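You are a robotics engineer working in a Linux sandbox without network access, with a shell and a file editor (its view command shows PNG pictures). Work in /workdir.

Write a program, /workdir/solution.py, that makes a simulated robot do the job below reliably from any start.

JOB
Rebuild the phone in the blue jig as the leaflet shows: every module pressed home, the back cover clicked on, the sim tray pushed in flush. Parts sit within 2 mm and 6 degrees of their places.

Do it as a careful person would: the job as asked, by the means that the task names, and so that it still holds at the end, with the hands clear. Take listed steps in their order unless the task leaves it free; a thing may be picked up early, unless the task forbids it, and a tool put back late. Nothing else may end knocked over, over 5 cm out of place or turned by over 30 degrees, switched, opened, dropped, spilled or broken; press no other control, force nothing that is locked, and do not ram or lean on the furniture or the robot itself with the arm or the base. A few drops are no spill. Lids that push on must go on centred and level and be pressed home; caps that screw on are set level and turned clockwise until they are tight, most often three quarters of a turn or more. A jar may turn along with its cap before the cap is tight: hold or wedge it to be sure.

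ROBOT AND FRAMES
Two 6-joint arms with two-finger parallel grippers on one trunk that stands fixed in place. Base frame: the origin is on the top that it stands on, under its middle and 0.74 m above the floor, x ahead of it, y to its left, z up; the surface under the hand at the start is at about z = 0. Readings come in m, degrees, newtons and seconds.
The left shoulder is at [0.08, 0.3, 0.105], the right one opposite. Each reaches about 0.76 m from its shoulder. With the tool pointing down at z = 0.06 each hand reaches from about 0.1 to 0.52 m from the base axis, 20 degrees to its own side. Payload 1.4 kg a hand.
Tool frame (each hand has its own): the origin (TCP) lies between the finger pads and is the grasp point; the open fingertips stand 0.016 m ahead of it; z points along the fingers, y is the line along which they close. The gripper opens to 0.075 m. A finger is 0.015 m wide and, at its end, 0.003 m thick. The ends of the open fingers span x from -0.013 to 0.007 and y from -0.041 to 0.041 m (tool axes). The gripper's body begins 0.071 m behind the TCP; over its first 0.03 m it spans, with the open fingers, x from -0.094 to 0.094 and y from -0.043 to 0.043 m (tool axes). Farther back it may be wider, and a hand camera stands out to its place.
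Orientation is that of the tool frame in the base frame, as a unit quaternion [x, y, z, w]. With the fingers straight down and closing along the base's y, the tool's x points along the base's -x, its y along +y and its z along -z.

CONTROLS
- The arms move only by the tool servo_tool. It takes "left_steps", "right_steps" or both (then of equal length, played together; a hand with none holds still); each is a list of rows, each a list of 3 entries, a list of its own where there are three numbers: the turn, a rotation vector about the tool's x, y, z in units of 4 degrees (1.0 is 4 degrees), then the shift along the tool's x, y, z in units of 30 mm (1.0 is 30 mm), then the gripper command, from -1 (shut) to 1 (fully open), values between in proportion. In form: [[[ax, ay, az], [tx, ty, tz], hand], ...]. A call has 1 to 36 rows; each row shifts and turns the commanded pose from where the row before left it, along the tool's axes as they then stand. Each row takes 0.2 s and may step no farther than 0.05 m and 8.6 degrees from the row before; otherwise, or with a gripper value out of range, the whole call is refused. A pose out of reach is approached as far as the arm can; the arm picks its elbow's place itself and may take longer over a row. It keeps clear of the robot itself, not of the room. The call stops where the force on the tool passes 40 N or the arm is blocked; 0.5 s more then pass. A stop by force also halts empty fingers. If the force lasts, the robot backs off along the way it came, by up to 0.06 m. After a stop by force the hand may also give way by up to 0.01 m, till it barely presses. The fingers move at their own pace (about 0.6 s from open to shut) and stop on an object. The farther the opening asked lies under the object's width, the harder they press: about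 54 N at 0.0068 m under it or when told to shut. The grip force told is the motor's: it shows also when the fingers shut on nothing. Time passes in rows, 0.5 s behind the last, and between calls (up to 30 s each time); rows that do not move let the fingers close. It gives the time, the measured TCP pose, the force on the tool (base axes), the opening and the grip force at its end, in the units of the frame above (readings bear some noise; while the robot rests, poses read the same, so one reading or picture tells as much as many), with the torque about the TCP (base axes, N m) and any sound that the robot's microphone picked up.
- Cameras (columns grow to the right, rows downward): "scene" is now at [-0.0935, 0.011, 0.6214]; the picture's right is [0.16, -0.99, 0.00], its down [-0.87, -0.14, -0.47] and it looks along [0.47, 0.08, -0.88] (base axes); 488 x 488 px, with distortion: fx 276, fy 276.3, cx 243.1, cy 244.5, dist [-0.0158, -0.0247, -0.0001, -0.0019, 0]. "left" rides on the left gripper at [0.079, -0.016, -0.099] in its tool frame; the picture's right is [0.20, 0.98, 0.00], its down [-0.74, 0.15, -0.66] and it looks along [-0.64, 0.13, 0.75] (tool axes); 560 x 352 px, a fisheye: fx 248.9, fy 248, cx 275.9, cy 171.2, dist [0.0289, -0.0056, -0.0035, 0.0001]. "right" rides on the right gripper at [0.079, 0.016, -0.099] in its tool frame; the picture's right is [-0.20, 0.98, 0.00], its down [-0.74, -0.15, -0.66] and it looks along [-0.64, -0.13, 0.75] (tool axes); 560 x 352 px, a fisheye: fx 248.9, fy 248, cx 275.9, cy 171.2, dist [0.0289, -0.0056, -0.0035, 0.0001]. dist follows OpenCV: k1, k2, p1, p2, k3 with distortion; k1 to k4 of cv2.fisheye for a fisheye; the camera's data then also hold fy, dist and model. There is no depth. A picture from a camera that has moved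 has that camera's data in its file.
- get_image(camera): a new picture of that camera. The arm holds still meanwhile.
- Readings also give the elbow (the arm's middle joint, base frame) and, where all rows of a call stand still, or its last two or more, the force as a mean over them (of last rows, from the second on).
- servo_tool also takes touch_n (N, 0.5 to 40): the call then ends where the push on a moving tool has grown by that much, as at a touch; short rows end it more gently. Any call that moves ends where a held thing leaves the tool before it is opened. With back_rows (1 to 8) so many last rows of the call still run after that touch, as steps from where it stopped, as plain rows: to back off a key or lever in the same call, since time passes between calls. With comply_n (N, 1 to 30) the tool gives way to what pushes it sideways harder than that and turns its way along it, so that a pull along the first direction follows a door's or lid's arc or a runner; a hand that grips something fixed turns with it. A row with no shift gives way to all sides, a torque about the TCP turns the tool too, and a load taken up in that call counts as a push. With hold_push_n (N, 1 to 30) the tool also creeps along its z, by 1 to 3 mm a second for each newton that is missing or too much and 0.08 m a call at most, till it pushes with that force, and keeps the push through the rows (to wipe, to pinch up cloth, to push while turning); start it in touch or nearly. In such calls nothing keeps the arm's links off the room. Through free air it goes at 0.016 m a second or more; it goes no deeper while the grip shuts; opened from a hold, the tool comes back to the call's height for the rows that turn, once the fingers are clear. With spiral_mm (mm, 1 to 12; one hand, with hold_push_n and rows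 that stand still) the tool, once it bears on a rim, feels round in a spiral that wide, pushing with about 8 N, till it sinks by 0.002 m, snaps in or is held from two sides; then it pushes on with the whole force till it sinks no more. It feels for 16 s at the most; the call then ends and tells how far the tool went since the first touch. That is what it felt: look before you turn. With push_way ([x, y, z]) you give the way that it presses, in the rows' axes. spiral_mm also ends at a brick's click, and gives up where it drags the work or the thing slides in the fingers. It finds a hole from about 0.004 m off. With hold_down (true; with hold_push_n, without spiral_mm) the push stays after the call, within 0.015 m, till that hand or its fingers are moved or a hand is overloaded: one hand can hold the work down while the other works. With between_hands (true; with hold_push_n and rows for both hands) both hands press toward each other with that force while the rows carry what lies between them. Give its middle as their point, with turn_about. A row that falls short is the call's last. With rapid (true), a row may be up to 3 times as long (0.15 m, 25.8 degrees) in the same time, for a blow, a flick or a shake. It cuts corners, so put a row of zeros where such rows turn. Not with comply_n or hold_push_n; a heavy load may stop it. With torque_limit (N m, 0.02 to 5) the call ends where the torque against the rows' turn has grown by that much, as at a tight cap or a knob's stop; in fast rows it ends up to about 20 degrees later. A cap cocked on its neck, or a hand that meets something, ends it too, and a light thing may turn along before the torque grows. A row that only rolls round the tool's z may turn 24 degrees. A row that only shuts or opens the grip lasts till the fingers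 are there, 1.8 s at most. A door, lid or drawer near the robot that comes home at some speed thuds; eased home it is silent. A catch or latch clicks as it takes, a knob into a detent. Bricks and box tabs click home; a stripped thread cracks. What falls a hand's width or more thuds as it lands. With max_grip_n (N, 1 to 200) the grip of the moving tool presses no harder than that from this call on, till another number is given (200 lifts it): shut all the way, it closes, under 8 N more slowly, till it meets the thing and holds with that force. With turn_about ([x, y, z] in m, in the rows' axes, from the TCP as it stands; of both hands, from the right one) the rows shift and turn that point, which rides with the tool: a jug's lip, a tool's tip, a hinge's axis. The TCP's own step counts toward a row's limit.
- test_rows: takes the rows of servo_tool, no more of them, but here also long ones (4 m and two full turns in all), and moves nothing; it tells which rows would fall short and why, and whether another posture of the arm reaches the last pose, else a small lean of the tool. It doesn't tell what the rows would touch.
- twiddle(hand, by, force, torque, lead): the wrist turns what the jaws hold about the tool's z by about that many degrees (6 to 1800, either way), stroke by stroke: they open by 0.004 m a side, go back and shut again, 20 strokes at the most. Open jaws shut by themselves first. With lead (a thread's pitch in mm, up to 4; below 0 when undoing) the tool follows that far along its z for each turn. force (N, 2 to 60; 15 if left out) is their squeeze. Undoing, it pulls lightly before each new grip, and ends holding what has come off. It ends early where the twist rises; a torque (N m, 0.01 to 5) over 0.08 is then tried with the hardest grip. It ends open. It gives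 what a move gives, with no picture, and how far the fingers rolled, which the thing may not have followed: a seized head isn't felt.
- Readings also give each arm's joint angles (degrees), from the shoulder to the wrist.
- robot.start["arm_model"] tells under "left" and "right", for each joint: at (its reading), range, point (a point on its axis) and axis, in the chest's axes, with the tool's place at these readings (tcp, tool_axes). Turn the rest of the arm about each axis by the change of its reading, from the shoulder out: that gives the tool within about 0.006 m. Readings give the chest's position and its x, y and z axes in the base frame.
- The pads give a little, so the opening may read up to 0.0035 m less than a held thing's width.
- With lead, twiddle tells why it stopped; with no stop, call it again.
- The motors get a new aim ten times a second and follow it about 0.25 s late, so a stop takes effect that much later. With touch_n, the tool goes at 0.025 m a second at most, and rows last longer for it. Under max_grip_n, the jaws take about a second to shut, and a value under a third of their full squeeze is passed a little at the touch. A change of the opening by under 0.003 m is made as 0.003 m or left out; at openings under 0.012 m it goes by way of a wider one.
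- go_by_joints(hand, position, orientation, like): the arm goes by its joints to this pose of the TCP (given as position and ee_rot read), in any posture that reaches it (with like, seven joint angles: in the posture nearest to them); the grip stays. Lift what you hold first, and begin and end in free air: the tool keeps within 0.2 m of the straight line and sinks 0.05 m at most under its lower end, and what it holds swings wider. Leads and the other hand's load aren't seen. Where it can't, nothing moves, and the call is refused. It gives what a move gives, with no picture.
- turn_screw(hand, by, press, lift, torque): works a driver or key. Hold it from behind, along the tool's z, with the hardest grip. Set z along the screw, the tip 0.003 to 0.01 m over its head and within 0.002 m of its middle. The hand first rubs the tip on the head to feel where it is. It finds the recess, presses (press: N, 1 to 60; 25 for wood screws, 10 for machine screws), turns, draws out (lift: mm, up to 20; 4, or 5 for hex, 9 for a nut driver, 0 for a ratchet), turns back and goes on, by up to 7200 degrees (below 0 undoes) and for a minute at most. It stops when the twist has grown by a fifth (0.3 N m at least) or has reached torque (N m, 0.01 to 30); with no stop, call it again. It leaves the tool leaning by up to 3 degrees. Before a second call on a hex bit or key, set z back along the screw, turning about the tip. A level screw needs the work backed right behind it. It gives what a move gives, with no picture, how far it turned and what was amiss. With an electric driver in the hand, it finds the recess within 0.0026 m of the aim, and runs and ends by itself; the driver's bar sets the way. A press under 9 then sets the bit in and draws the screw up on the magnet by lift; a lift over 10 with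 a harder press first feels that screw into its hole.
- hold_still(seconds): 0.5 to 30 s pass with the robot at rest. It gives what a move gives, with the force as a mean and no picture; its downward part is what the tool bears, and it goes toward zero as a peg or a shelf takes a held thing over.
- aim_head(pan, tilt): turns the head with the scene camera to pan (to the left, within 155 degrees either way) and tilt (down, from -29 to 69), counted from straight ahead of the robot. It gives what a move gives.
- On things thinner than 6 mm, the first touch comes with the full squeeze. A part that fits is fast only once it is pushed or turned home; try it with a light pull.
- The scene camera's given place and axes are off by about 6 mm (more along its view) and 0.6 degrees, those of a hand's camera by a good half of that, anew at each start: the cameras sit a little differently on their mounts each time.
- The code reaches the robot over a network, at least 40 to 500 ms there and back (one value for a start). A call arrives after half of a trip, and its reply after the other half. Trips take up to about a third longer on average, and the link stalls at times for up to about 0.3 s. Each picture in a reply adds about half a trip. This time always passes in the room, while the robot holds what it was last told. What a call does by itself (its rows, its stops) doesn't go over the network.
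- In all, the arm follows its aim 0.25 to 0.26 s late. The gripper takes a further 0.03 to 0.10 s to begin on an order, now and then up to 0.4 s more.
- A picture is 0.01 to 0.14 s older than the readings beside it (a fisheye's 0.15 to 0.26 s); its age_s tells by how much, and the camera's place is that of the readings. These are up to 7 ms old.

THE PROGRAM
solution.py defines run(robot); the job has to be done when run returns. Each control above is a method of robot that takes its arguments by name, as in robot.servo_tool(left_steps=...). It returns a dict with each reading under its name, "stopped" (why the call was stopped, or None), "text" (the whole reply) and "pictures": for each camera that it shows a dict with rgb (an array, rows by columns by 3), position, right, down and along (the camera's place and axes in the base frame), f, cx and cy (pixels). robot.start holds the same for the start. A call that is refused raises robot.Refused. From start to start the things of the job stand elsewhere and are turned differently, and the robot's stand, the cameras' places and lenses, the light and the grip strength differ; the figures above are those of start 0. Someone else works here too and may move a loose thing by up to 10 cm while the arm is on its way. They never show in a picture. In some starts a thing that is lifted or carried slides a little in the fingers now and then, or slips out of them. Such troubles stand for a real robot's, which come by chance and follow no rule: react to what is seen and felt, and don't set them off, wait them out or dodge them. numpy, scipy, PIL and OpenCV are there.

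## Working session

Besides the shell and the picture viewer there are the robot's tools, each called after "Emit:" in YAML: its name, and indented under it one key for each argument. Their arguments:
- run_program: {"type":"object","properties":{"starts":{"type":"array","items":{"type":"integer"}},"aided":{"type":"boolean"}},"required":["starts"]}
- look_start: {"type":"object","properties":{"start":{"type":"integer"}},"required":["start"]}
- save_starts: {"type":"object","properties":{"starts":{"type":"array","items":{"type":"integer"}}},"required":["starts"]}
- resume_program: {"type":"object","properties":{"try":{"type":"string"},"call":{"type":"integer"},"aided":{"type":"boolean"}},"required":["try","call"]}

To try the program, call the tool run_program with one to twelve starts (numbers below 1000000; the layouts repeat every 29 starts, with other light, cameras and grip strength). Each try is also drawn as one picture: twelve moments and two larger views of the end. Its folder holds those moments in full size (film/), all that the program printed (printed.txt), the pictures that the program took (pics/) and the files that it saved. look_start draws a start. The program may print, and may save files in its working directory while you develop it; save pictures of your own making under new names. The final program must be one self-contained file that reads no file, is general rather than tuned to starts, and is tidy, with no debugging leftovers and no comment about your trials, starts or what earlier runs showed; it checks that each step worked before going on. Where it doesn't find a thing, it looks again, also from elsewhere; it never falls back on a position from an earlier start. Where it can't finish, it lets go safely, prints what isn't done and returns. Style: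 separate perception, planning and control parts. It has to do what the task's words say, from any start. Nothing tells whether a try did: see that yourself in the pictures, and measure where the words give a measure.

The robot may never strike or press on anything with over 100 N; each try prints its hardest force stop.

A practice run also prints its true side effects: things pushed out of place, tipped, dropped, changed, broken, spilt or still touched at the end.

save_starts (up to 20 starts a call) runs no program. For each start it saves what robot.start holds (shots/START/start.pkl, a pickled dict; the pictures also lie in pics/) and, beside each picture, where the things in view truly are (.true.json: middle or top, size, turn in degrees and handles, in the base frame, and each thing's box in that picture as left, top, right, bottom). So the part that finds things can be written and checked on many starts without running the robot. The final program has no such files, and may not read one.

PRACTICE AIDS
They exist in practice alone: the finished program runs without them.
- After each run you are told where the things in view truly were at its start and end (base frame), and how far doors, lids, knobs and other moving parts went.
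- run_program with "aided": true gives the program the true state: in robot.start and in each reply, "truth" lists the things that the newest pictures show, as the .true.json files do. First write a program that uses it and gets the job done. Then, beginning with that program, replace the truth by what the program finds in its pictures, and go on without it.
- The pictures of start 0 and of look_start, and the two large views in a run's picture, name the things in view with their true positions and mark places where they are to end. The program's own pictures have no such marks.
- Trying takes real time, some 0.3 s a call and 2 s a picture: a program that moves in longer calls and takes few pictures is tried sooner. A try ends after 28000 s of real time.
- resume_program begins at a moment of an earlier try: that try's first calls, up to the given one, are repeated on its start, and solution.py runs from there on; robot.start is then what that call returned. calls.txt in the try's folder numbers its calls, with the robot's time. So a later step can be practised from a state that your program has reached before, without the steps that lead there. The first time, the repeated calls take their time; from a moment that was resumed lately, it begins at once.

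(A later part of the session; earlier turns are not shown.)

```bash
cd /workdir; cat src/c_vision.py src/d_search.py
```

```text
# ----------------------------------------------------------------------------
# Perception: cameras, drawing of models, and fitting them to pictures.
# ----------------------------------------------------------------------------

class Lens:
    """Projection of one camera, with a table of rays, several to a pixel."""

    FINE = 2

    def __init__(self, picture):
        self.focal = np.array([picture["f"], picture["fy"]], float)
        self.centre = np.array([picture["cx"], picture["cy"]], float)
        self.dist = np.array(picture["dist"], float)
        self.fisheye = picture["model"] == "fisheye"
        self.height, self.width = picture["rgb"].shape[:2]
        n = self.FINE
        row, column = np.mgrid[:self.height * n, :self.width * n]
        fine = np.stack([column + (row % n + 0.5) / n, row + (n - 0.5 - column % n) / n], -1) / n - 0.5
        self.fine_rays = np.ascontiguousarray(np.moveaxis(self.rays(fine), -1, 0), np.float32)
        self.pixel_rays = self.rays(np.stack(np.mgrid[:self.height, :self.width][::-1], -1))
        self.usable = self.pixel_rays[..., 2] > np.cos(np.radians(60))

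    def _bend(self, flat):
        """Distorted image coordinates of ideal ones."""
        r2 = (flat ** 2).sum(-1, keepdims=True)
        if self.fisheye:
            return flat * (1 + r2 * np.polyval(self.dist[::-1], r2))
        k1, k2, p1, p2, k3 = self.dist
        x, y = flat[..., :1], flat[..., 1:]
        skew = np.concatenate([2 * p1 * x * y + p2 * (r2 + 2 * x * x),
                               2 * p2 * x * y + p1 * (r2 + 2 * y * y)], -1)
        return flat * (1 + r2 * np.polyval([k3, k2, k1], r2)) + skew

    def project(self, points):
        """Pixels of points given in the camera's axes."""
        if self.fisheye:
            off_axis = np.maximum(np.linalg.norm(points[..., :2], axis=-1, keepdims=True), 1e-9)
            flat = points[..., :2] / off_axis * np.minimum(np.arctan2(off_axis, points[..., 2:]), 1.6)
        else:
            flat = np.clip(points[..., :2] / np.maximum(points[..., 2:], 1e-3), -1.1, 1.1)
        return self._bend(flat) * self.focal + self.centre

    def rays(self, pixels):
        """Unit directions of pixels, in the camera's axes."""
        bent = (np.asarray(pixels, float) - self.centre) / self.focal
        flat = bent.copy()
        for _ in range(6):
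            flat += bent - self._bend(flat)
        size = np.maximum(np.linalg.norm(flat, axis=-1, keepdims=True), 1e-9)
        angle = size if self.fisheye else np.arctan(size)
        return np.concatenate([flat / size * np.sin(angle), np.cos(angle)], -1)


@dataclass
class Body:
    """A model in a camera's view. `freedom` is how far it may be off (shift and
    turn in its own axes, about `pivot`); None holds it. A `mask` only hides."""
    solids: list
    pose: np.ndarray
    freedom: tuple = None
    pivot: tuple = (0, 0, 0)
    mask: bool = False
    covariance: np.ndarray = None
    match: float = 0.0
    evidence: float = 0.0
    pixels: int = 0


def window_of(lens, bodies, margin):
    """The part of the picture that holds these bodies, as a pair of slices."""
    pixels = np.vstack([lens.project(carry(body.pose, solid.cage))
                        for body in bodies for solid in body.solids])
    size = (lens.width, lens.height)
    low = np.clip(pixels.min(0) - margin, 0, size).astype(int)
    high = np.clip(pixels.max(0) + margin + 1, 0, size).astype(int)
    return slice(low[1], high[1]), slice(low[0], high[0])


class Drawing:
    """Bodies ray-cast into a window. Faces of a body that have one colour and
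    one direction form a patch; patch 0 is the background."""

    def __init__(self, lens, bodies, window):
        n = lens.FINE
        rows, columns = window
        rays = lens.fine_rays[:, rows.start * n:rows.stop * n, columns.start * n:columns.stop * n]
        self.shape = rows.stop - rows.start, columns.stop - columns.start
        self.fine = n
        self.nearness = np.zeros(rays.shape[1:], np.float32)
        self.patch = np.zeros(rays.shape[1:], np.int32)
        patches = {(-1, "table", 0, 0, 1): 0}
        corner = np.array([columns.start, rows.start])
        for index, body in enumerate(bodies):
            eye = inverse(body.pose)[:3, 3]
            cages = lens.project(carry(body.pose, np.vstack([solid.cage for solid in body.solids])))
            starts = np.cumsum([0] + [len(solid.cage) for solid in body.solids[:-1]])
            lows = np.maximum((np.minimum.reduceat(cages, starts) - corner - 1) * n, 0).astype(int)
            highs = np.maximum((np.maximum.reduceat(cages, starts) - corner + 2) * n, 0).astype(int)
            for solid, low, high in zip(body.solids, lows, highs):
                area = slice(low[1], high[1]), slice(low[0], high[0])
                gap = solid.offsets - solid.normals @ eye
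                front = gap < 0
                if self.patch[area].size == 0 or not front.any():
                    continue
                slopes = solid.normals @ body.pose[:3, :3].T / np.where(abs(gap) < 1e-6, 1e-6, gap)[:, None]
                local = rays[(slice(None),) + area]
                entries = np.tensordot(slopes[front].astype(np.float32), local, 1)
                exits = np.tensordot(slopes[~front].astype(np.float32), local, 1)
                enter, leave, present = entries.min(0), exits.max(0), self.nearness[area]
                if solid.floor is None:
                    hit = enter > np.maximum(leave, present)
                    normals, face, depth = solid.normals[front], entries[:, hit].argmin(0), enter
                else:
                    hit = (enter > present) & (leave < present)
                    normals, face, depth = -solid.normals[~front], exits[:, hit].argmax(0), leave
                keys = [(index, solid.floor if solid.floor and normal[2] > 0.99 else solid.colour,
                         *np.round(normal * 1.2).astype(int).tolist()) for normal in normals]
                present[hit] = depth[hit]
                self.patch[area][hit] = np.array([patches.setdefault(key, len(patches)) for key in keys])[face]
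        self.keys = list(patches)
        self.owner = np.array([key[0] for key in patches])
        self.colours = np.array([np.multiply(COLOURS[key[1]], 1.0 if key[4] > 0 else 0.6) for key in patches])

    def coarse(self, fine_map):
        return cv2.resize(fine_map.astype(np.float32), self.shape[::-1], interpolation=cv2.INTER_AREA)

    def paint(self, colours=None):
        return self.coarse((self.colours if colours is None else colours).astype(np.float32)[self.patch])

    def share(self, indices):
        """How much of each pixel shows one of these bodies."""
        return self.coarse(np.isin(self.owner, indices)[self.patch])

    def cover(self):
        """Sparse matrix: how much of each pixel shows each patch."""
        height, width = self.shape
        n = self.fine
        patches = self.patch.reshape(height, n, width, n).transpose(0, 2, 1, 3).ravel()
        matrix = sparse.csr_matrix((np.full(patches.size, 1 / n ** 2), patches,
                                    np.arange(0, patches.size + 1, n * n)), (height * width, len(self.owner)))
        matrix.sum_duplicates()
        return matrix

    def foremost(self, reach):
        """Nearness and body of the nearest surface within reach of each pixel."""
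        nearness = self.nearness[::self.fine, ::self.fine]
        owner = self.owner[self.patch[::self.fine, ::self.fine]]
        code = np.floor(nearness * 1e7) * 16 + owner + 1
        code = cv2.dilate(code, np.ones((2 * reach + 1,) * 2, np.uint8))
        return code // 16 / 1e7, (code % 16).astype(int) - 1


def soften(image, sigma):
    return cv2.GaussianBlur(image, (0, 0), sigma, borderType=cv2.BORDER_REPLICATE)


def grow(mask, reach):
    return cv2.dilate(mask.astype(np.uint8), np.ones((2 * reach + 1,) * 2, np.uint8)) > 0


def image_flow(lens, body, points):
    """Pixels that points of a body move per mm of its shift and degree of its turn."""
    pivot = body.pose @ pose(body.pivot)
    axes, lever = pivot[:3, :3].T, points - pivot[:3, 3]
    motions = [np.broadcast_to(axis, points.shape) for axis in axes]
    motions += [np.radians(np.cross(axis, lever)) for axis in axes]
    here = lens.project(points)
    return np.stack([(lens.project(points + 0.01 * motion) - here) / 0.01 for motion in motions], -1)


def visible_area(lens, drawing, bodies, window, reach):
    hidden = drawing.share([i for i, body in enumerate(bodies) if body.mask]) > 0
    return lens.usable[window] & ~grow(hidden, reach)


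def texture(image, scale, reach=3.0):
    """Local contrasts of brightness and hue, at a reduced size."""
    logarithm = np.log(image + 20)
    grey = logarithm.mean(-1, keepdims=True)
    mixed = (0.6 * grey + 1.6 * (logarithm - grey)).astype(np.float32)
    if scale > 1:
        height, width = mixed.shape[0] // scale, mixed.shape[1] // scale
        mixed = cv2.resize(mixed[:height * scale, :width * scale], (width, height), interpolation=cv2.INTER_AREA)
    return soften(mixed, 0.6) - soften(mixed, reach)


def align_body(lens, image, bodies, body, reach, scale):
    """Rough alignment from up to `reach` pixels off: small tiles of the drawing are
    matched all around their places, and the pose that suits most of them is taken."""
    half, radius = 5, int(np.ceil(reach / scale))
    window = window_of(lens, [body], (half + 2) * scale)
    window = tuple(slice(part.start // scale * scale, part.stop // scale * scale) for part in window)
    if min(part.stop - part.start for part in window) < (2 * half + 2) * scale:
        return 0.0
    drawing = Drawing(lens, [other for other in bodies if not other.mask], window)
    index = [other is body for other in bodies if not other.mask].index(True)
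    drawn = texture(drawing.paint(), scale)
    border = radius + half
    seen = cv2.copyMakeBorder(texture(image, scale), *[border] * 4, cv2.BORDER_CONSTANT)
    nearness, owner = (layer[scale // 2::scale, scale // 2::scale] for layer in drawing.foremost(2 * scale))
    clear = visible_area(lens, Drawing(lens, bodies, window), bodies, window, 3 * scale)
    strength = np.linalg.norm(np.stack(np.gradient(drawn, axis=(0, 1)), -1), axis=(2, 3))
    strength *= (owner == index) & clear[scale // 2::scale, scale // 2::scale]
    spots = np.argwhere(strength[half:-half, half:-half] > 0.04) + half
    if len(spots) < 12:
        return 0.0
    spots = spots[np.random.default_rng(0).permutation(len(spots))[:160]]
    origin = np.array([window[0].start, window[1].start]) // scale
    scores = []
    for row, column in spots:
        tile = drawn[row - half:row + half + 1, column - half:column + half + 1]
        top, left = origin + (row, column)
        area = seen[top:top + 2 * border + 1, left:left + 2 * border + 1]
        power = cv2.boxFilter((area ** 2).sum(-1), -1, tile.shape[:2], normalize=False)[half:-half, half:-half]
        own = (tile ** 2).sum()
        scores.append(cv2.matchTemplate(area, tile, cv2.TM_CCORR) / np.sqrt(own * (power + 0.15 * own)))
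    scores = np.array(scores).reshape(len(spots), -1)
    liking = np.exp(9 * (scores - 0.5)) + 0.3
    shifts = np.stack(np.mgrid[-radius:radius + 1, -radius:radius + 1][::-1], -1).reshape(-1, 2).astype(float)
    pixels = (spots + origin)[:, ::-1] * scale + (scale - 1) / 2
    flow = image_flow(lens, body, lens.rays(pixels) / nearness[tuple(spots.T)][:, None]) / scale
    stiffness = np.diag(1 / np.square(body.freedom))
    gain = np.linalg.solve(np.einsum("pia,pib->ab", flow, flow) / len(spots) + 0.02 * stiffness, flow.mean(0).T)
    votes = soften(np.log(liking).mean(0).reshape(2 * radius + 1, -1), 1.2).ravel()
    step = gain @ shifts[np.argmax(votes - 0.01 * np.einsum("si,ai,ab,bj,sj->s", shifts, gain, stiffness, gain, shifts))]
    for width in (4, 3, 3, 2, 2, 2, 1.4, 1.4, 1.4, 1, 1, 1, 1):
        apart = shifts - (flow @ step)[:, None]
        belief = liking * np.exp(-(apart ** 2).sum(-1) / (2 * width ** 2))
        belief /= belief.sum(1, keepdims=True) + 1e-9
        mean = np.einsum("ps,psi->pi", belief, apart)
        scatter = (apart * belief[..., None]).transpose(0, 2, 1) @ apart - mean[:, :, None] * mean[:, None]
        values, vectors = np.linalg.eigh(np.eye(2) - scatter / width ** 2)
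        firmness = vectors * values.clip(0.25, 1)[:, None] @ vectors.transpose(0, 2, 1)
        trust = 0.2 / width ** 2
        information = trust * np.einsum("pia,pij,pjb->ab", flow, firmness, flow) + stiffness
        step = step + np.linalg.solve(information, trust * np.einsum("pia,pi->a", flow, mean) - stiffness @ step)
    body.pose = body.pose @ pose(body.pivot) @ pose(step[:3], step[3:]) @ inverse(pose(body.pivot))
    return float((belief * scores).sum(1).mean())


class Comparison:
    """A drawing set against the picture. The patches' colours, a slowly changing
    light and the sharpness are fitted first, so that only the geometry is left to differ."""

    BLUR = 0.7
    LIGHT_REACH = 5.0
    COLOUR_TRUST = 0.6

    def __init__(self, lens, image, bodies, window):
        self.drawing = drawing = Drawing(lens, bodies, window)
        self.seen = image[window]
        prior = soften(drawing.paint(), self.BLUR)
        seams = (cv2.morphologyEx(drawing.patch.astype(np.float32), cv2.MORPH_GRADIENT, np.ones((3, 3), np.uint8)) > 0)
        self.valid = visible_area(lens, drawing, bodies, window, 3) & grow(drawing.coarse(seams) > 0, 2)
        model = self._fit_colours(prior)
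        self.slope = np.stack(np.gradient(model, axis=(1, 0)), -1)
        crispness = model - soften(model, 0.9)
        amount = ((self.seen - model) * crispness)[self.valid].sum() / ((crispness[self.valid] ** 2).sum() + 1)
        self.model = model + np.clip(amount, -1.0, 1.0) * crispness
        self.error = self.seen - self.model
        contrast = cv2.dilate(np.linalg.norm(self.slope, axis=(2, 3)), np.ones((3, 3), np.uint8))
        self.weight = self.valid / (50 + (0.2 * contrast) ** 2 + soften((self.error ** 2).sum(-1), 0.8))

    def _fit_colours(self, prior):
        drawing, used = self.drawing, self.valid.ravel()
        gain = (self.seen[self.valid].sum(0) + 1) / (prior[self.valid].sum(0) + 1)
        expected = drawing.colours * gain
        taps = cv2.getGaussianKernel(5, self.BLUR).ravel()
        height, width = drawing.shape
        down, across = (sparse.diags(taps, np.arange(-2, 3), (size, size)) for size in drawing.shape)
        cover = (sparse.kron(down, sparse.eye(width), "csr")[used] @
                 (sparse.kron(sparse.eye(height), across, "csr") @ drawing.cover()))
        cover = sparse.diags(1 / np.asarray(cover.sum(1)).ravel()) @ cover
        normal = (cover.T @ cover).toarray() + self.COLOUR_TRUST * np.eye(len(expected))
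        weight = self.valid[..., None].astype(np.float32)
        brightness = soften(self.seen * weight, self.LIGHT_REACH) + 0.5
        self.light = np.ones_like(prior)
        for _ in range(3):
            target = (self.seen / self.light)[self.valid]
            self.colours = np.linalg.solve(normal, cover.T @ target + self.COLOUR_TRUST * expected).clip(1)
            model = soften(drawing.paint(self.colours), self.BLUR)
            self.light = brightness / (soften(model * weight, self.LIGHT_REACH) + 0.5)
        return model * self.light


def fit_bodies(lens, image, bodies, rounds=4, focus=None):
    """Fine alignment: move the free bodies until their drawing agrees with the picture."""
    free = [(i, body, body.pose.copy()) for i, body in enumerate(bodies) if body.freedom is not None]
    for _ in range(rounds):
        window = window_of(lens, focus or [body for _, body, _ in free], 5)
        if min(part.stop - part.start for part in window) < 8:
            return
        state = Comparison(lens, image, bodies, window)
        nearness, owner = state.drawing.foremost(3)
        seen_slope = np.stack(np.gradient(state.seen, axis=(1, 0)), -1)
        largest = 0.0
        for index, body, start in free:
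            mine = (owner == index) & state.valid
            flow = image_flow(lens, body, lens.pixel_rays[window][mine] / nearness[mine, None])
            change = -(state.slope[mine] @ flow)
            weighted = change * state.weight[mine, None, None] / 4
            information = np.einsum("pca,pcb->ab", weighted, change)
            pull = np.einsum("pca,pc->a", weighted, state.error[mine])
            stiffness = 1 / np.square(body.freedom)
            pivot = body.pose @ pose(body.pivot)
            offset = twist_of(inverse(start @ pose(body.pivot)) @ pivot)
            covariance = np.linalg.inv(information + np.diag(stiffness))
            step = covariance @ (1.3 * pull - stiffness * offset)
            body.pose = pivot @ pose(step[:3], step[3:]) @ inverse(pose(body.pivot))
            body.covariance = covariance
            body.pixels = int(mine.sum())
            body.match = float((seen_slope[mine] * state.slope[mine]).sum() /
                               (np.linalg.norm(seen_slope[mine]) * np.linalg.norm(state.slope[mine]) + 1e-9))
            largest = max(largest, np.sqrt(np.square(flow @ step).sum() / max(body.pixels, 1)))
        if largest < 0.04:
            return


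def weigh_evidence(lens, image, bodies, body):
    """How much better the picture agrees with the models' own colours with this body than without."""
    window = window_of(lens, [body], 8)
    if min(part.stop - part.start for part in window) < 8:
        return 0.0
    drawings = [Drawing(lens, group, window) for group in (bodies, [other for other in bodies if other is not body])]
    area = grow(drawings[0].share([[other is body for other in bodies].index(True)]) > 0.5, 2)
    area &= visible_area(lens, drawings[0], bodies, window, 1)
    if area.sum() < 40:
        return 0.0
    seen, *drawn = (texture(picture, 1, 4.0)[area].ravel()
                    for picture in [image[window]] + [soften(drawing.paint(), 0.7) for drawing in drawings])
    present, absent = (seen @ one / (np.linalg.norm(seen) * np.linalg.norm(one) + 1e-9) for one in drawn)
    return float(present - max(absent, 0))


def camera_pose(picture):
    """Where a picture says that its camera was."""
    result = np.eye(4)
    result[:3, :3] = Rotation.from_matrix(np.c_[picture["right"], picture["down"], picture["along"]]).as_matrix()
    result[:3, 3] = np.multiply(picture["position"], 1000)
    return result


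def top_view(lens, image, camera, area, height, cell):
    """The picture laid onto a level plane: rows run along y, columns along x."""
    x, y = np.meshgrid(np.arange(area[0], area[1], cell), np.arange(area[2], area[3], cell))
    points = carry(inverse(camera), np.stack([x, y, np.full(x.shape, height)], -1))
    pixels = lens.project(points).astype(np.float32)
    inside = cv2.remap(lens.usable.astype(np.uint8), pixels, None, cv2.INTER_NEAREST) * (points[..., 2] > 0)
    return cv2.remap(image, pixels, None, cv2.INTER_LINEAR, borderMode=cv2.BORDER_REPLICATE), inside > 0, pixels


def top_drawing(solids, cell):
    """A model seen from straight above, in the layout of `top_view`, and where it has features."""
    radius = max(np.linalg.norm(solid.points[:, :2], axis=1).max() for solid in solids)
    half, distance = int(radius / cell) + 6, 5000.0
    lens = Lens({"f": distance / cell, "fy": distance / cell, "cx": half, "cy": half, "dist": np.zeros(5),
                 "model": "plain", "rgb": np.empty((2 * half + 1, 2 * half + 1))})
    drawing = Drawing(lens, [Body(solids, pose((0, 0, distance), (180, 0, 0)))], (slice(0, 2 * half + 1),) * 2)
    return drawing.paint()[::-1], grow(drawing.share([0])[::-1] > 0, 3)


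def propose_places(lens, image, camera, solids, area, height, cell, count):
    """Likeliest places (x, y, yaw) of a model lying level in an area, best first."""
    drawn, outline = top_drawing(solids, cell)
    half = len(drawn) // 2
    wider = np.add(area, np.multiply([-1, 1, -1, 1], half * cell))
    seen, inside, _ = top_view(lens, image, camera, wider, height, cell)
    seen, drawn = texture(seen, 1, 6.0) * inside[..., None], texture(drawn, 1, 6.0) * outline[..., None]
    energy, own = (seen ** 2).sum(-1), (drawn ** 2).sum()
    yaws = np.linspace(-180, 180, 4 * max(6, half // 2), endpoint=False)
    scores = []
    for yaw in yaws:
        turn = cv2.getRotationMatrix2D((half, half), -yaw, 1)
        tile, shape = (cv2.warpAffine(layer, turn, outline.shape) for layer in (drawn, outline.astype(np.float32)))
        power = cv2.matchTemplate(energy, shape, cv2.TM_CCORR).clip(0)
        scores.append(cv2.matchTemplate(seen, tile, cv2.TM_CCORR) / np.sqrt(own * (power + 0.2 * own)))
    scores, places, near = np.array(scores), [], max(2, half // 4)
    for _ in range(count):
        turn, row, column = np.unravel_index(scores.argmax(), scores.shape)
        places.append((area[0] + column * cell, area[2] + row * cell, yaws[turn], scores.max()))
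        scores[abs(wrap(yaws - yaws[turn])) < 50, max(row - near, 0):row + near, max(column - near, 0):column + near] = -1
    return places
```

```bash
cd /workdir; cat src/e_estimate.py src/f_scene.py src/g_plan.py
```

```text
# ----------------------------------------------------------------------------
# Perception: where the arms and the fixtures truly are.
# ----------------------------------------------------------------------------

class Chain:
    """The joints of one arm, as the robot describes them. Works on stacks of angles."""

    ELBOW_UP = (0, 20, 95, 65, 90, 0)

    def __init__(self, model, chest):
        self.used = np.linalg.norm(model["axis"], axis=1) > 0.5
        self.at, self.limits = (np.array(model[key], float)[self.used] for key in ("at", "range"))
        self.points = (np.array(model["point"])[self.used] + chest) * 1000
        self.axes = np.array(model["axis"])[self.used]
        self.axes /= np.linalg.norm(self.axes, axis=1, keepdims=True)
        self.screws = np.zeros((6, 4, 4))
        self.screws[:, :3, :3] = np.cross(np.eye(3), self.axes[:, None])
        self.screws[:, :3, 3] = np.cross(self.points, self.axes)
        self.tool = np.eye(4)
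        self.tool[:3, :3] = Rotation.from_matrix(np.transpose(model["tool_axes"])).as_matrix()
        self.tool[:3, 3] = np.add(model["tcp"], chest) * 1000

    def links(self, angles):
        frames = [np.broadcast_to(np.eye(4), np.shape(angles)[:-1] + (4, 4))]
        for screw, turn in zip(self.screws, np.moveaxis(np.radians(angles - self.at), -1, 0)[..., None, None]):
            frames.append(frames[-1] @ (np.eye(4) + np.sin(turn) * screw + (1 - np.cos(turn)) * (screw @ screw)))
        return frames

    def forward(self, angles):
        return self.links(angles)[-1] @ self.tool

    def solve(self, goals, seed=None):
        """Angles that put the tool at the goals, limits aside; nan where there are none."""
        shape, goals = np.shape(goals)[:-2], np.reshape(goals, (-1, 4, 4))
        angles = np.zeros((len(goals), 6)) + (self.ELBOW_UP if seed is None else seed)
        if seed is None:
            reach = goals[:, :3, 3] - self.points[0]
            angles[:, 0] = self.axes[0, 2] * np.degrees(np.arctan2(reach[:, 1], reach[:, 0]))
            left = turn_of(np.linalg.inv(self.forward(angles)) @ goals)
            angles[:, 5] = left @ self.tool[:3, :3].T @ self.axes[5]
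        for _ in range(20):
            frames = self.links(angles)
            tool = frames[-1] @ self.tool
            error = np.c_[goals[:, :3, 3] - tool[:, :3, 3], turn_of(goals @ np.linalg.inv(tool))]
            if abs(error).max() < 1e-4:
                break
            columns = []
            for frame, point, axis in zip(frames, self.points, self.axes):
                axis, lever = frame[:, :3, :3] @ axis, tool[:, :3, 3] - (frame @ [*point, 1])[:, :3]
                columns.append(np.c_[np.radians(np.cross(axis, lever)), axis])
            slope = np.stack(columns, 1)
            step = np.linalg.solve(slope @ slope.transpose(0, 2, 1) + 1e-4 * np.eye(6), slope @ error[..., None])[..., 0]
            angles += step / np.maximum(abs(step).max(1, keepdims=True) / 25, 1)
        angles[abs(error).max(1) > 0.05] = np.nan
        return wrap(angles).reshape(shape + (6,))

    def room(self, angles):
        """Degrees to the nearest joint limit."""
        return np.nan_to_num(np.minimum(angles - self.limits[:, 0], self.limits[:, 1] - angles).min(-1), nan=-180)


class Estimate:
    """Kalman filter over the arms' errors and the fixtures' places. An arm has joint
    offsets, a shifted foot, a shifted tip, and play that changes with each move."""

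    ARM_DOUBT = np.r_[[1.5] * 3, [2.5] * 3, 3, 3, 3, 0.8, 0.8, 0.3, 1.5, 1.5, 1.5, 0.4, 0.4, 0.4]
    PLAY = np.array([0.5, 0.5, 0.3, 0.18, 0.18, 0.18])
    PLACE_DOUBT = np.array([10, 10, 0.3, 2.5])

    def __init__(self, chains):
        self.chains = chains
        things = [*FIXTURES, *(part.name for part in LEAFLET_ORDER)]
        sizes = {**dict.fromkeys(chains, 24), **dict.fromkeys(things, 4)}
        ends = np.cumsum(list(sizes.values()))
        self.slots = {name: np.arange(end - size, end) for (name, size), end in zip(sizes.items(), ends)}
        self.state = np.zeros(ends[-1])
        self.covariance = np.diag(np.r_[np.tile(np.r_[self.ARM_DOUBT, self.PLAY], len(chains)),
                                        np.tile(self.PLACE_DOUBT, len(things))] ** 2)

    def put(self, fixture, place):
        """Start anew with a fixture at a roughly known place."""
        slot = self.slots[fixture]
        self.state[slot] = place[0, 3], place[1, 3], 0, yaw_of(place)
        self.covariance[slot] = self.covariance[:, slot] = 0
        self.covariance[slot, slot] = self.PLACE_DOUBT ** 2

    def place(self, fixture, state=None):
        return flat_pose(*(self.state if state is None else state)[self.slots[fixture]])

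    def _errors(self, side, state=None):
        offsets, foot, tip, play = (self.state if state is None else state)[self.slots[side]].reshape(4, 6)
        base = pose(self.chains[side].points[0])
        return offsets, base @ pose(foot[:3], foot[3:]) @ inverse(base), TIP_IN_TOOL @ pose(*(tip + play).reshape(2, 3))

    def tip(self, side, angles, state=None):
        """True pose of the fingertips at these joint readings."""
        offsets, foot, tip = self._errors(side, state)
        return foot @ self.chains[side].forward(angles + offsets) @ tip

    def angles(self, side, tips):
        """Joint readings at which the fingertips truly are at these poses."""
        offsets, foot, tip = self._errors(side)
        return self.chains[side].solve(inverse(foot) @ np.asarray(tips) @ inverse(tip)) - offsets

    def stir(self, side, distance):
        """A move of this length renews the play, the more the longer it is."""
        play, kept = self.slots[side][-6:], np.exp(-(distance / 40) ** 2)
        self.state[play] *= kept
        self.covariance[play] *= kept
        self.covariance[:, play] *= kept
        self.covariance[play, play] += max(1 - kept ** 2, 0.5) * self.PLAY ** 2

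    def _linearise(self, side, angles, fixture, seen):
        def misfit(state):
            return twist_of(inverse(self.tip(side, angles, state)) @ self.place(fixture, state) @ seen)
        error, slope = misfit(self.state), np.zeros((6, len(self.state)))
        for index in np.r_[self.slots[side], self.slots[fixture]]:
            slope[:, index] = (misfit(self.state + 0.01 * (np.arange(len(self.state)) == index)) - error) / 0.01
        return error, slope

    def doubt(self, side, angles, fixture):
        """Standard deviations of the tip's shift and turn relative to a fixture."""
        _, slope = self._linearise(side, angles, fixture, inverse(self.place(fixture)) @ self.tip(side, angles))
        return np.sqrt(np.diag(slope @ self.covariance @ slope.T))

    def observe(self, side, angles, fixture, seen, noise):
        """Take in the tip's pose in a fixture's frame, with its covariance in the tip's axes.
        Returns how many standard deviations off it was."""
        before = self.state.copy()
        for _ in range(2):
            error, slope = self._linearise(side, angles, fixture, seen)
            error += slope @ (before - self.state)
            firmness = np.linalg.inv(slope @ self.covariance @ slope.T + noise)
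            gain = self.covariance @ slope.T @ firmness
            self.state = before - gain @ error
        self.covariance -= gain @ slope @ self.covariance
        self.covariance = (self.covariance + self.covariance.T) / 2
        return float(np.sqrt(error @ firmness @ error))


# ----------------------------------------------------------------------------
# Perception: what lies where.
# ----------------------------------------------------------------------------

WORK_AREA = (40, 600, -450, 500)


@dataclass
class Whereabouts:
    """A part's pose on its `holder`: a fixture, a hand, or, where it lies loose, itself."""
    holder: str
    pose: np.ndarray


@dataclass
class Sighting:
    """What a look showed: whether it found the fixture, and the part's pose on its holder if it found that."""
    fixture: bool
    part: np.ndarray = None


class Scene:
    GOOD_MATCH = 0.58
    CELL = 4

    def __init__(self, robot, estimate):
        self.robot, self.estimate = robot, estimate
        self.lens = Lens(robot.start["pictures"]["scene"])
        self.parts = {part: Whereabouts(part.rest, flat_pose(*part.post[:2], POST_TOP)) if part.rest else
                      Whereabouts(part.name, np.eye(4)) for part in LEAFLET_ORDER}

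    def solids_of(self, fixture, without=None):
        return FIXTURES.get(fixture, []) + [solid for part, where in self.parts.items()
                                            if where.holder == fixture and part is not without
                                            for solid in moved(part.solids, where.pose)]

    def place_of(self, part):
        return self.estimate.place(self.parts[part].holder) @ self.parts[part].pose

    def overview(self):
        return self.robot.get_image(camera="scene")["pictures"]["scene"]

    def find_from_afar(self, picture, fixture):
        """Look for a large thing in a picture of the scene camera, and note its place."""
        solids, image, camera = self.solids_of(fixture), picture["rgb"].astype(np.float32), camera_pose(picture)
        height = np.median([solid.points[:, 2].mean() for solid in solids])
        places = propose_places(self.lens, image, camera, solids, WORK_AREA, min(height, 16), 3, 3)
        bodies = [Body(solids, inverse(camera) @ flat_pose(x, y, 0, yaw), (8, 8, 0.5, 0.1, 0.1, 5))
                  for x, y, yaw, score in places if score > 0.75 * places[0][3]]
        for body in bodies:
            align_body(self.lens, image, [body], body, 5, 1)
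            fit_bodies(self.lens, image, [body], 5)
        best = max(bodies, key=lambda body: body.match)
        if best.match > self.GOOD_MATCH:
            self.estimate.put(fixture, camera @ best.pose)
        return best.match > self.GOOD_MATCH

    def clearance(self, picture, part):
        """A function that tells how far table places are from everything but this part."""
        seen, inside, _ = top_view(self.lens, picture["rgb"].astype(np.float32), camera_pose(picture), WORK_AREA, 0, self.CELL)
        hue = np.log(soften(seen, 0.8) + 20)
        hue -= hue.mean(-1, keepdims=True)
        bare = inside & (np.linalg.norm(hue - np.median(hue[inside], 0), axis=-1) < 0.13)
        cells = np.stack(np.mgrid[:bare.shape[0], :bare.shape[1]][::-1], -1) * self.CELL + WORK_AREA[::2]

        def covered(place, size):
            return (abs((cells - place[:2, 3]) @ place[:2, :2]) < np.divide(size, 2)).all(-1)

        bare |= covered(self.place_of(part), part.size[:2] + 30)
        for name, solids in FIXTURES.items():
            bare &= ~covered(self.estimate.place(name), np.ptp(solids[0].points, axis=0)[:2])
        distance = cv2.distanceTransform(np.pad(bare, 1).astype(np.uint8), cv2.DIST_L2, 5)[1:-1, 1:-1] * self.CELL

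        def at(places):
            columns, rows = ((places[..., :2] - WORK_AREA[::2]) / self.CELL).round().astype(int).T
            return distance[rows.clip(0, len(distance) - 1), columns.clip(0, distance.shape[1] - 1)].T
        return at

    def calibrate(self, hand, image):
        """Find the open fingers in a picture of their own camera."""
        fingers = Body(finger_solids(hand.opening), hand.mount, (5, 5, 5, 0.3, 0.3, 0.3), (0, 0, -10))
        palm = Body(PALM, hand.mount, mask=True)
        for reach, scale in ((24, 2), (6, 1)):
            align_body(hand.lens, image, [fingers, palm], fingers, reach, scale)
            palm.pose = fingers.pose
        fit_bodies(hand.lens, image, [fingers, palm], 8)
        if fingers.match > 0.75:
            hand.mount = fingers.pose
        return fingers.match > 0.75

    def look(self, hand, fixture, part=None, freedom=None):
        """Take a picture with a hand's camera, learn from it where the hand is relative to
        a fixture, and measure a part that is on that fixture or in the hand."""
        image, place = hand.picture(), self.estimate.place(fixture)
        where = self.parts.get(part)
        held = part is not None and where.holder == hand.side
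        loose = part is not None and where.holder == part.name
        doubt = self.estimate.doubt(hand.side, hand.angles, fixture)
        shift, turn = max(2.0, 2 * doubt[:3].max()), max(1.0, 2 * doubt[3:].max())
        anchor = Body(self.solids_of(fixture, None if loose else part), inverse(hand.camera) @ place,
                      (shift,) * 3 + (turn,) * 3, (inverse(place) @ hand.tip)[:3, 3])
        bodies = [anchor, Body(finger_solids(hand.opening, 0.3) + PALM, hand.mount, mask=True)]
        if held:
            bodies.append(Body(part.solids, hand.mount @ where.pose))
        for reach, scale in ((60, 3), (16, 2), (6, 1))[0 if shift > 6 else 1 if shift > 3 else 2:]:
            align_body(hand.lens, image, bodies, anchor, reach, scale)
        if part is not None and not held and not loose:
            bodies.append(Body(part.solids, anchor.pose @ where.pose))
        fit_bodies(hand.lens, image, bodies, 5)
        sighting = Sighting(anchor.match > self.GOOD_MATCH)
        if sighting.fixture:
            seen = inverse(anchor.pose) @ hand.mount
            axes = np.kron(np.eye(2), seen[:3, :3])
            noise = 9 * axes.T @ anchor.covariance @ axes + 0.04 ** 2 * np.eye(6)
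            anchor.surprise = self.estimate.observe(hand.side, hand.angles, fixture, seen, noise)
            if loose:
                sighting.part = where.pose
        if len(bodies) > 2:
            subject, holder = bodies[2], hand.mount if held else anchor.pose
            subject.pose, subject.freedom, anchor.freedom = holder @ where.pose, freedom, None
            fit_bodies(hand.lens, image, bodies, 6)
            subject.evidence = weigh_evidence(hand.lens, image, bodies, subject)
            if subject.match > self.GOOD_MATCH and subject.evidence > 0:
                sighting.part = inverse(holder) @ subject.pose
        self.last = image, bodies
        return sighting


# ----------------------------------------------------------------------------
# Planning: which hand takes a part, and how.
# ----------------------------------------------------------------------------

class Trouble(Exception):
    """A step did not work."""


TRAVEL_HEIGHT = 52.0
LEAST_ROOM = 3.0
LETTING_GO = 4.0


def raised(frame, height):
    return pose((0, 0, height)) @ frame


def at_height(frame, height):
    return raised(frame, height - frame[2, 3])


@dataclass
class Grasp:
    """A hand, its tip's pose in a part's frame, and the part's width between the fingers."""
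    side: str
    pose: np.ndarray
    width: float
    cost: float


def leaning_pose(point, yaw, pitch):
    """Tip pose whose lower corner is at the point's height."""
    return raised(hand_pose(point, yaw, pitch), 0.4 * TIP_LENGTH * abs(np.sin(np.radians(pitch))))


def headroom(solids, tip, narrowest, widest):
    """How far a tip pose must be raised for the fingers to clear the solids at these openings."""
    points = []
    for height in (0, 1, 2, 4, 7, 11):
        along = np.linspace(-TIP_LENGTH / 2 - 0.9 * height, TIP_LENGTH / 2, 25)
        across = np.arange(narrowest / 2 + 0.3, widest / 2 + 3.1 + 0.19 * height, 0.5)
        points.append(np.stack(np.meshgrid(along, np.r_[across, -across], -height), -1).reshape(-1, 3))
    points = carry(tip, np.vstack(points))
    return float((surface(solids, points[:, :2]) - points[:, 2]).max())


def strain(estimate, side, tips):
    """Cost of working at each set of tip poses; infinite where one is out of reach,
    at its own height or at that of travel."""
    tips = np.array([[[tip, at_height(tip, max(TRAVEL_HEIGHT, tip[2, 3]))] for tip in row] for row in tips])
    angles = estimate.angles(side, tips)
    room = estimate.chains[side].room(angles).min((1, 2))
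    stretch = np.nan_to_num(np.clip(85 - angles[..., 2], 0, None)).max((1, 2))
    return np.where(room < LEAST_ROOM, np.inf, 0.15 * stretch + np.clip(8 - room, 0, None))


def grasps(estimate, part, places):
    """The ways to hold a part at all of these places, best first."""
    yaws, pitches = {"y": (0, 180), "x": (90, -90)}, (0, 5, -5, 10, -10, 15, -15, 20, -20)
    if part is SIM_TRAY:
        yaws, pitches = {"y": (0,)}, (30, 25, 35, 20, 15)
    ways = [(leaning_pose(point, yaw, pitch), width, 6 * rank + 0.8 * abs(pitch - pitches[0]))
            for rank, (axis, point, width) in enumerate(part.grips) for yaw in yaws[axis] for pitch in pitches]
    found = []
    for side in estimate.chains:
        costs = strain(estimate, side, [[place @ way[0] for place in places] for way in ways])
        found += [Grasp(side, tip, width, cost + extra) for (tip, width, cost), extra in zip(ways, costs) if extra < np.inf]
    return sorted(found, key=lambda grasp: grasp.cost)


def stopovers(estimate, part, here, seat, clearance):
    """Free places on the table to set a part down and take it anew, best first."""
    outline = np.array([(x, y, 0) for x in np.linspace(-0.5, 0.5, 5) for y in np.linspace(-0.5, 0.5, 9)]) * part.size
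    shifts = sorted(np.mgrid[-300:301:15, -300:301:15].reshape(2, -1).T, key=np.linalg.norm)
    found = []
    for turn in (45, -45, 75, -75, 110, -110, 0):
        places = [flat_pose(*(here[:2, 3] + shift), 0, yaw_of(here) + turn) for shift in shifts]
        room = clearance(np.array([carry(place, outline) for place in places])).min(1)
        for place in [place for place, free in zip(places, room) if free > 20][:60:6]:
            legs = [grasps(estimate, part, ends) for ends in ((here, place), (place, seat))]
            if all(legs):
                found.append((legs[0][0].cost + legs[1][0].cost + 0.05 * np.linalg.norm(place[:2, 3] - here[:2, 3]), place))
    return [place for _, place in sorted(found, key=lambda entry: entry[0])]


def pushing_poses(seat):
    """Tip poses, with their sides, at which a corner of the shut fingers has pushed the tray home."""
    end = carry(seat, (-SIM_TRAY.size[0] / 2, 0, 0.9))
    return [hand_pose(end, yaw_of(seat) + yaw, pitch) @ pose((TIP_LENGTH / 2, 0, 0))
            for yaw in (0, 15, -15, 30, -30) for pitch in (48, 54)]
```

```bash
cd /workdir; cat src/h_control.py; cat dev/harness.py dev/exp12.py build.sh
```

```text
# ----------------------------------------------------------------------------
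# Control: one hand, moved in true coordinates.
# ----------------------------------------------------------------------------

class Hand:
    """The soft joints trail their command by a `slack`, which is tracked and allowed for.
    The first joint, which bears no weight, also trails its motor by some backlash."""

    ROWS_PER_CALL = 36
    BACKLASH = 0.13
    USUAL_SLACK = np.array([0.24, 0.3, 0.15, 0.1, 0.07, 0.08])
    STIFFNESS = np.array([24.4, 24.4, 24.4, 12.0, 12.0, 12.0])
    MOST_SLACK = np.array([0.7, 1.0, 1.0, 0.8, 0.5, 0.5])

    def __init__(self, robot, side, estimate):
        self.robot, self.side, self.estimate = robot, side, estimate
        self.chain = estimate.chains[side]
        self._read(robot.start, robot.start[f"{side}_joint angles"][0])
        self.slack = np.zeros(6)
        picture = robot.start["pictures"][side]
        self.lens = Lens(picture)
        self.mount = inverse(camera_pose(picture)) @ self.chain.forward(self.angles) @ TIP_IN_TOOL
        self.asked_opening = self.opening

    def _read(self, reply, swing):
        tool = np.eye(4)
        tool[:3, :3] = Rotation.from_quat(reply[f"{self.side}_ee_rot"]).as_matrix()
        tool[:3, 3] = np.multiply(reply[f"{self.side}_position"], 1000)
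        self.angles = self.chain.solve(tool, np.array(reply[f"{self.side}_joint angles"])[self.chain.used])
        self.angles[0] += np.clip(swing - self.angles[0], -self.BACKLASH, self.BACKLASH)
        self.opening = reply[f"{self.side}_opening"] * 1000
        self.force = np.array(reply[f"{self.side}_force"])
        self.reply = reply

    @property
    def tip(self):
        return self.estimate.tip(self.side, self.angles)

    @property
    def camera(self):
        return self.tip @ inverse(self.mount)

    def picture(self):
        return self.robot.get_image(camera=self.side)["pictures"][self.side]["rgb"].astype(np.float32)

    def _rows(self, commands):
        grip = float(np.clip(2 * self.asked_opening / WIDEST - 1, -1, 1))
        tools = self.chain.forward(np.array([self.angles + self.slack, *commands]))
        return {f"{self.side}_steps": [[(turn_of(step) / 4).tolist(), (step[:3, 3] / 30).tolist(), grip]
                                       for step in np.linalg.inv(tools[:-1]) @ tools[1:]]}

    def _play(self, commands, **options):
        """Run through joint commands, one to a row. Returns why it stopped early, if it did."""
        for first in range(0, len(commands), self.ROWS_PER_CALL):
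            batch = commands[first:first + self.ROWS_PER_CALL]
            swing = self.angles[0]
            for command in batch:
                swing = np.clip(swing, command[0] - 3 * self.BACKLASH, command[0] + 3 * self.BACKLASH)
            self._read(self.robot.servo_tool(**self._rows(batch), **options), swing)
            if self.reply["stopped"] or "out of reach" in self.reply["text"]:
                self.slack = np.zeros(6)
                return self.reply["stopped"] or "out of reach"
            self.slack = batch[-1] - self.angles
        return None

    def _path(self, tips, pace, turning=7):
        """Joint angles along straight lines, turning the way that the joints allow."""
        ends = self.estimate.angles(self.side, tips)
        if np.isnan(ends).any():
            raise Trouble(f"the {self.side} hand cannot reach so far")
        path = [self.angles]
        for end in ends:
            samples = self.chain.forward(np.linspace(path[-1], end, 9))
            turn = 8 * np.linalg.norm(turn_of(np.linalg.inv(samples[:-1]) @ samples[1:]), axis=1).max()
            here, there = samples[[0, -1], :3, 3]
            count = int(max(np.linalg.norm(there - here) / pace, turn / turning)) + 1
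            line = self.chain.forward(np.linspace(path[-1], end, count + 1))
            line[:, :3, 3] = np.linspace(here, there, count + 1)
            path += list(self.chain.solve(line[1:], np.linspace(path[-1], end, count + 1)[1:]))

    def _lead(self, path):
        """Commands for a path: each joint is led by the slack that its direction takes."""
        slack, commands = self.slack.clip(-self.MOST_SLACK, self.MOST_SLACK), []
        for before, angles in zip(path, path[1:]):
            change = angles - before
            slack = slack + (np.sign(change) * self.USUAL_SLACK - slack) * np.minimum(abs(change) / 0.08, 1)
            commands.append(angles + slack)
        return commands

    def can_reach(self, *tips):
        """Ask the robot whether the arm gets through these poses without meeting itself."""
        path = self._path(tips, 400, 40)[1:]
        return "fall short" not in self.robot.test_rows(**self._rows(path))["text"]

    def move(self, *tips, opening=None, pace=30.0, free=True, **options):
        """Move through true tip poses. Returns why it stopped early, if it did.
        A move through `free` air also corrects the tracked slack."""
        if opening is not None:
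            self.asked_opening = opening
        step = twist_of(inverse(self.tip) @ tips[-1])
        self.estimate.stir(self.side, np.linalg.norm(step[:3]) + 2 * np.linalg.norm(step[3:]))
        path = self._path(tips, pace)
        commands = self._lead(path)
        stopped = self._play(commands + commands[-1:], **options)
        if free and not stopped:
            self.slack += 0.3 * (commands[-1] - path[-1] - self.slack)
            self.slack = self.slack.clip(-self.MOST_SLACK, self.MOST_SLACK)
        return stopped

    def miss(self, goal):
        """How far the tip is off a goal: sideways, and in height."""
        offset = self.tip[:3, 3] - goal[:3, 3]
        return np.linalg.norm(offset[:2]), abs(offset[2])

    def settle(self, goal, tolerance, tries=8, **options):
        """Move to a goal and correct by the readings until it is met (sideways, and in height)."""
        for _ in range(tries):
            if self.move(goal, **options) or np.less(self.miss(goal), tolerance).all():
                break
        return np.less(self.miss(goal), tolerance).all()

    def grip(self, opening, force=None, rows=1):
        self.asked_opening = opening
        self.estimate.stir(self.side, 5)
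        self._play([self.angles] * rows, **({} if force is None else {"max_grip_n": force}))

    def leaning(self, force):
        """What has to be added to the joints' command for the tip to push with a force."""
        tips = self.chain.forward(self.angles + 0.01 * np.eye(7, 6)) @ TIP_IN_TOOL
        return (tips[:6, :3, 3] - tips[6, :3, 3]) / 0.01 @ force / self.STIFFNESS


import pickle, time, os
np.set_printoptions(suppress=True, linewidth=220, precision=2)
LOG = open('log.txt', 'w')
def log(*a): print(*a, file=LOG, flush=True)
JOB = []
RESUME = open('/workdir/dev/resume.txt').read().split() if os.path.exists('/workdir/dev/resume.txt') else []
class Spy:
    def __init__(s, robot):
        s.r = robot; s.start = robot.start; s.Refused = robot.Refused; s.n = 0; s.pics = 0; s.rec = []; s.truth = robot.start.get('truth'); s.looks = {}; s.states = {}; s.saved = None
        if RESUME:
            d = pickle.load(open('/workdir/runs/%s/states.pkl' % RESUME[0], 'rb')); s.n = int(RESUME[1]); s.start = d['start']; s.saved = d['states'][s.n]; s.pics = s.saved['pics']
    def __getattr__(s, name):
        def call(**k):
            t = time.time(); r = getattr(s.r, name)(**k); s.n += 1
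            if r.get('truth'): s.truth = r['truth']
            s.rec.append((name, k, {a: b for a, b in r.items()}))
            if name == 'get_image': s.pics += 1; log('   #%d picture %d %s' % (s.n, s.pics, k['camera'])); return r
            if name == 'test_rows': log('   #%d test' % s.n, r['text'][:150].replace('\n', ' ')); return r
            h = 'left' if 'left_steps' in k or k.get('hand') == 'left' else 'right'
            extra = [l[:110] for l in r['text'].split('\n') if not l.startswith(('clock', 'left_', 'right_', 'chest', 'head', 'left joints', 'right joints'))]
            log('   #%d %s %s rows %d %s t=%.1f F=%s op=%.1f gf=%s' % (s.n, name[:5], h, len(k.get(h + '_steps', [])), {a: b for a, b in k.items() if not a.endswith('_steps')} or '', r['clock'], r[h + '_force'], r[h + '_opening'] * 1000, r[h + '_grip_force']), 'NOTE %s' % extra if extra else '')
            return r
        return call
    def save(s):
        pickle.dump(dict(start=s.start, rec=s.rec, looks=s.looks, first_pic=s.saved['pics'] if s.saved else 0), open('rec.pkl', 'wb'))
        pickle.dump(dict(start=s.start, states=s.states), open('states.pkl', 'wb'))
def snap(scene, hand, name, focus=None, k=3):
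    image, bodies = scene.last
    w = window_of(hand.lens, [focus or bodies[0]], 25 if focus else 8)
    if min(p.stop - p.start for p in w) < 8: return
    s = Comparison(hand.lens, image, bodies, w)
    im = np.hstack([((a.clip(0, 255) / 255) ** 0.7 * 255)[::-1, ::-1, ::-1] for a in (s.seen, s.model)]).astype(np.uint8)
    cv2.imwrite(name + '.png', cv2.resize(im, None, fx=k, fy=k, interpolation=cv2.INTER_CUBIC))
def true_of(robot, name):
    for t in robot.truth or []:
        if name in t['name'] and 'centre' in t: return np.array(t['centre']) * 1000, (t['yaw'] + 270) % 360 - 180, t['tilt'], np.array(t['foot_top_z']) * 1000
def run(robot):
    robot = Spy(robot)
    try: main(robot)
    finally:
        if JOB: robot.states[robot.n] = state_of(JOB[0], robot); log('== @%d end' % robot.n)
        robot.save()
def state_of(job, robot):
    return pickle.loads(pickle.dumps(dict(pics=robot.pics, state=job.estimate.state, cov=job.estimate.covariance, busy=job.busy,
        hands={k: {a: b for a, b in vars(h).items() if a not in ('robot', 'estimate', 'chain', 'lens')} for k, h in job.hands.items()},
        parts={p.name: vars(w) for p, w in job.scene.parts.items()})))
def restore(job, robot):
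    d = robot.saved
    if not d: return False
    n = len(d['state']); job.estimate.state[:n] = d['state']; job.estimate.covariance[:n, :n] = d['cov']; job.busy = d['busy'] if isinstance(d['busy'], list) else [d['busy']]
    for k, h in d['hands'].items(): vars(job.hands[k]).update(h)
    job.scene.parts.update({p: Whereabouts(**d['parts'][p.name]) for p in LEAFLET_ORDER if p.name in d['parts']})
    return True
def instrument(job, robot, snaps=True):
    JOB.append(job); S = job.scene; E = job.estimate; old = S.look
    def look(hand, fixture, part=None, freedom=None, **k):
        t = time.time(); before = hand.tip; r = old(hand, fixture, part, freedom, **k)
        a = S.last[1][0]; b = S.last[1][2] if len(S.last[1]) > 2 else None
        msg = 'L%d %s m%.2f s%.1f jump %s tip %s' % (robot.pics, fixture[:3], a.match, getattr(a, 'surprise', -1), (hand.tip - before)[:3, 3].round(1), (inverse(E.place(fixture)) @ hand.tip)[:3, 3].round(1))
        if b is not None and b.covariance is not None:
            ref = flat_pose(*part.seat) if fixture == 'jig' else flat_pose(*part.post[:2], POST_TOP) if part.post else np.eye(4)
            msg += ' | m%.2f e%.2f px%d rel %s' % (b.match, b.evidence, b.pixels, twist_of(inverse(a.pose @ ref) @ b.pose).round(1))
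        tr = true_of(robot, part.name) if part is not None and robot.truth else None
        if tr: msg += ' TRUE %s %.0f tilt %s' % (tr[0], tr[1], tr[2])
        log(msg)
        robot.looks[robot.pics] = dict(side=hand.side, fixture=fixture, part=part and part.name, call=robot.n, anchor=a.pose, subject=None if b is None else b.pose, mount=hand.mount, opening=hand.opening, parts={p.name: dict(vars(w)) for p, w in S.parts.items()}, truth=robot.truth, angles=hand.angles, tip=hand.tip, place=E.place(fixture))
        if snaps and (b is not None or part is not None): snap(S, hand, 'L%03d' % robot.pics, b or a, 3 if b else 2)
        return r
    S.look = look
    for name in [n for n in vars(Job) if not n.startswith('_') and n not in ('seat', 'travel', 'align', 'take_turn', 'look', 'reachable', 'watch_load', 'lean') and callable(vars(Job)[n])]:
        def wrapped(*a, _f=getattr(job, name), _n=name, **k):
            robot.states[robot.n] = state_of(job, robot)
            log('== @%d' % robot.n, _n, *[getattr(x, 'name', None) or (x.side + ' yaw %.0f pitch %.0f' % (yaw_of(x.pose @ pose(turn=(0, 180, 0))), -np.degrees(np.arcsin(x.pose[2, 0]))) + ' cost %.1f' % x.cost if isinstance(x, Grasp) else '') for x in a], 'wall %.0f' % (time.time() - T0)); return _f(*a, **k)
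        setattr(job, name, wrapped)
T0 = time.time()
def main(robot):
    job = Job(robot); instrument(job, robot); restore(job, robot) or job.survey()
    for part in LEAFLET_ORDER:
        try: job.fit_in(part)
        except Trouble as t:
            log('TROUBLE', part.name, t); print('TROUBLE', part.name, t)
            for h in job.hands.values():
                if h.side in job.busy: h.grip(min(h.opening + 4, 75)); h.move(at_height(h.tip, 60))
            if job.scene.parts[part].holder in job.hands: job.scene.parts[part] = Whereabouts(part.name, np.eye(4))
        log('RESULT', part.name, true_of(robot, part.name), true_of(robot, 'phone frame'))
    job.take_turn()
#!/bin/bash
# build.sh [experiment]  : with an argument appends the harness and dev/<experiment>.py
cd /workdir
cat src/*.py > solution.py
if [ -n "$1" ]; then cat dev/harness.py dev/$1.py >> solution.py; fi
python -m py_compile solution.py && rm -rf __pycache__
```

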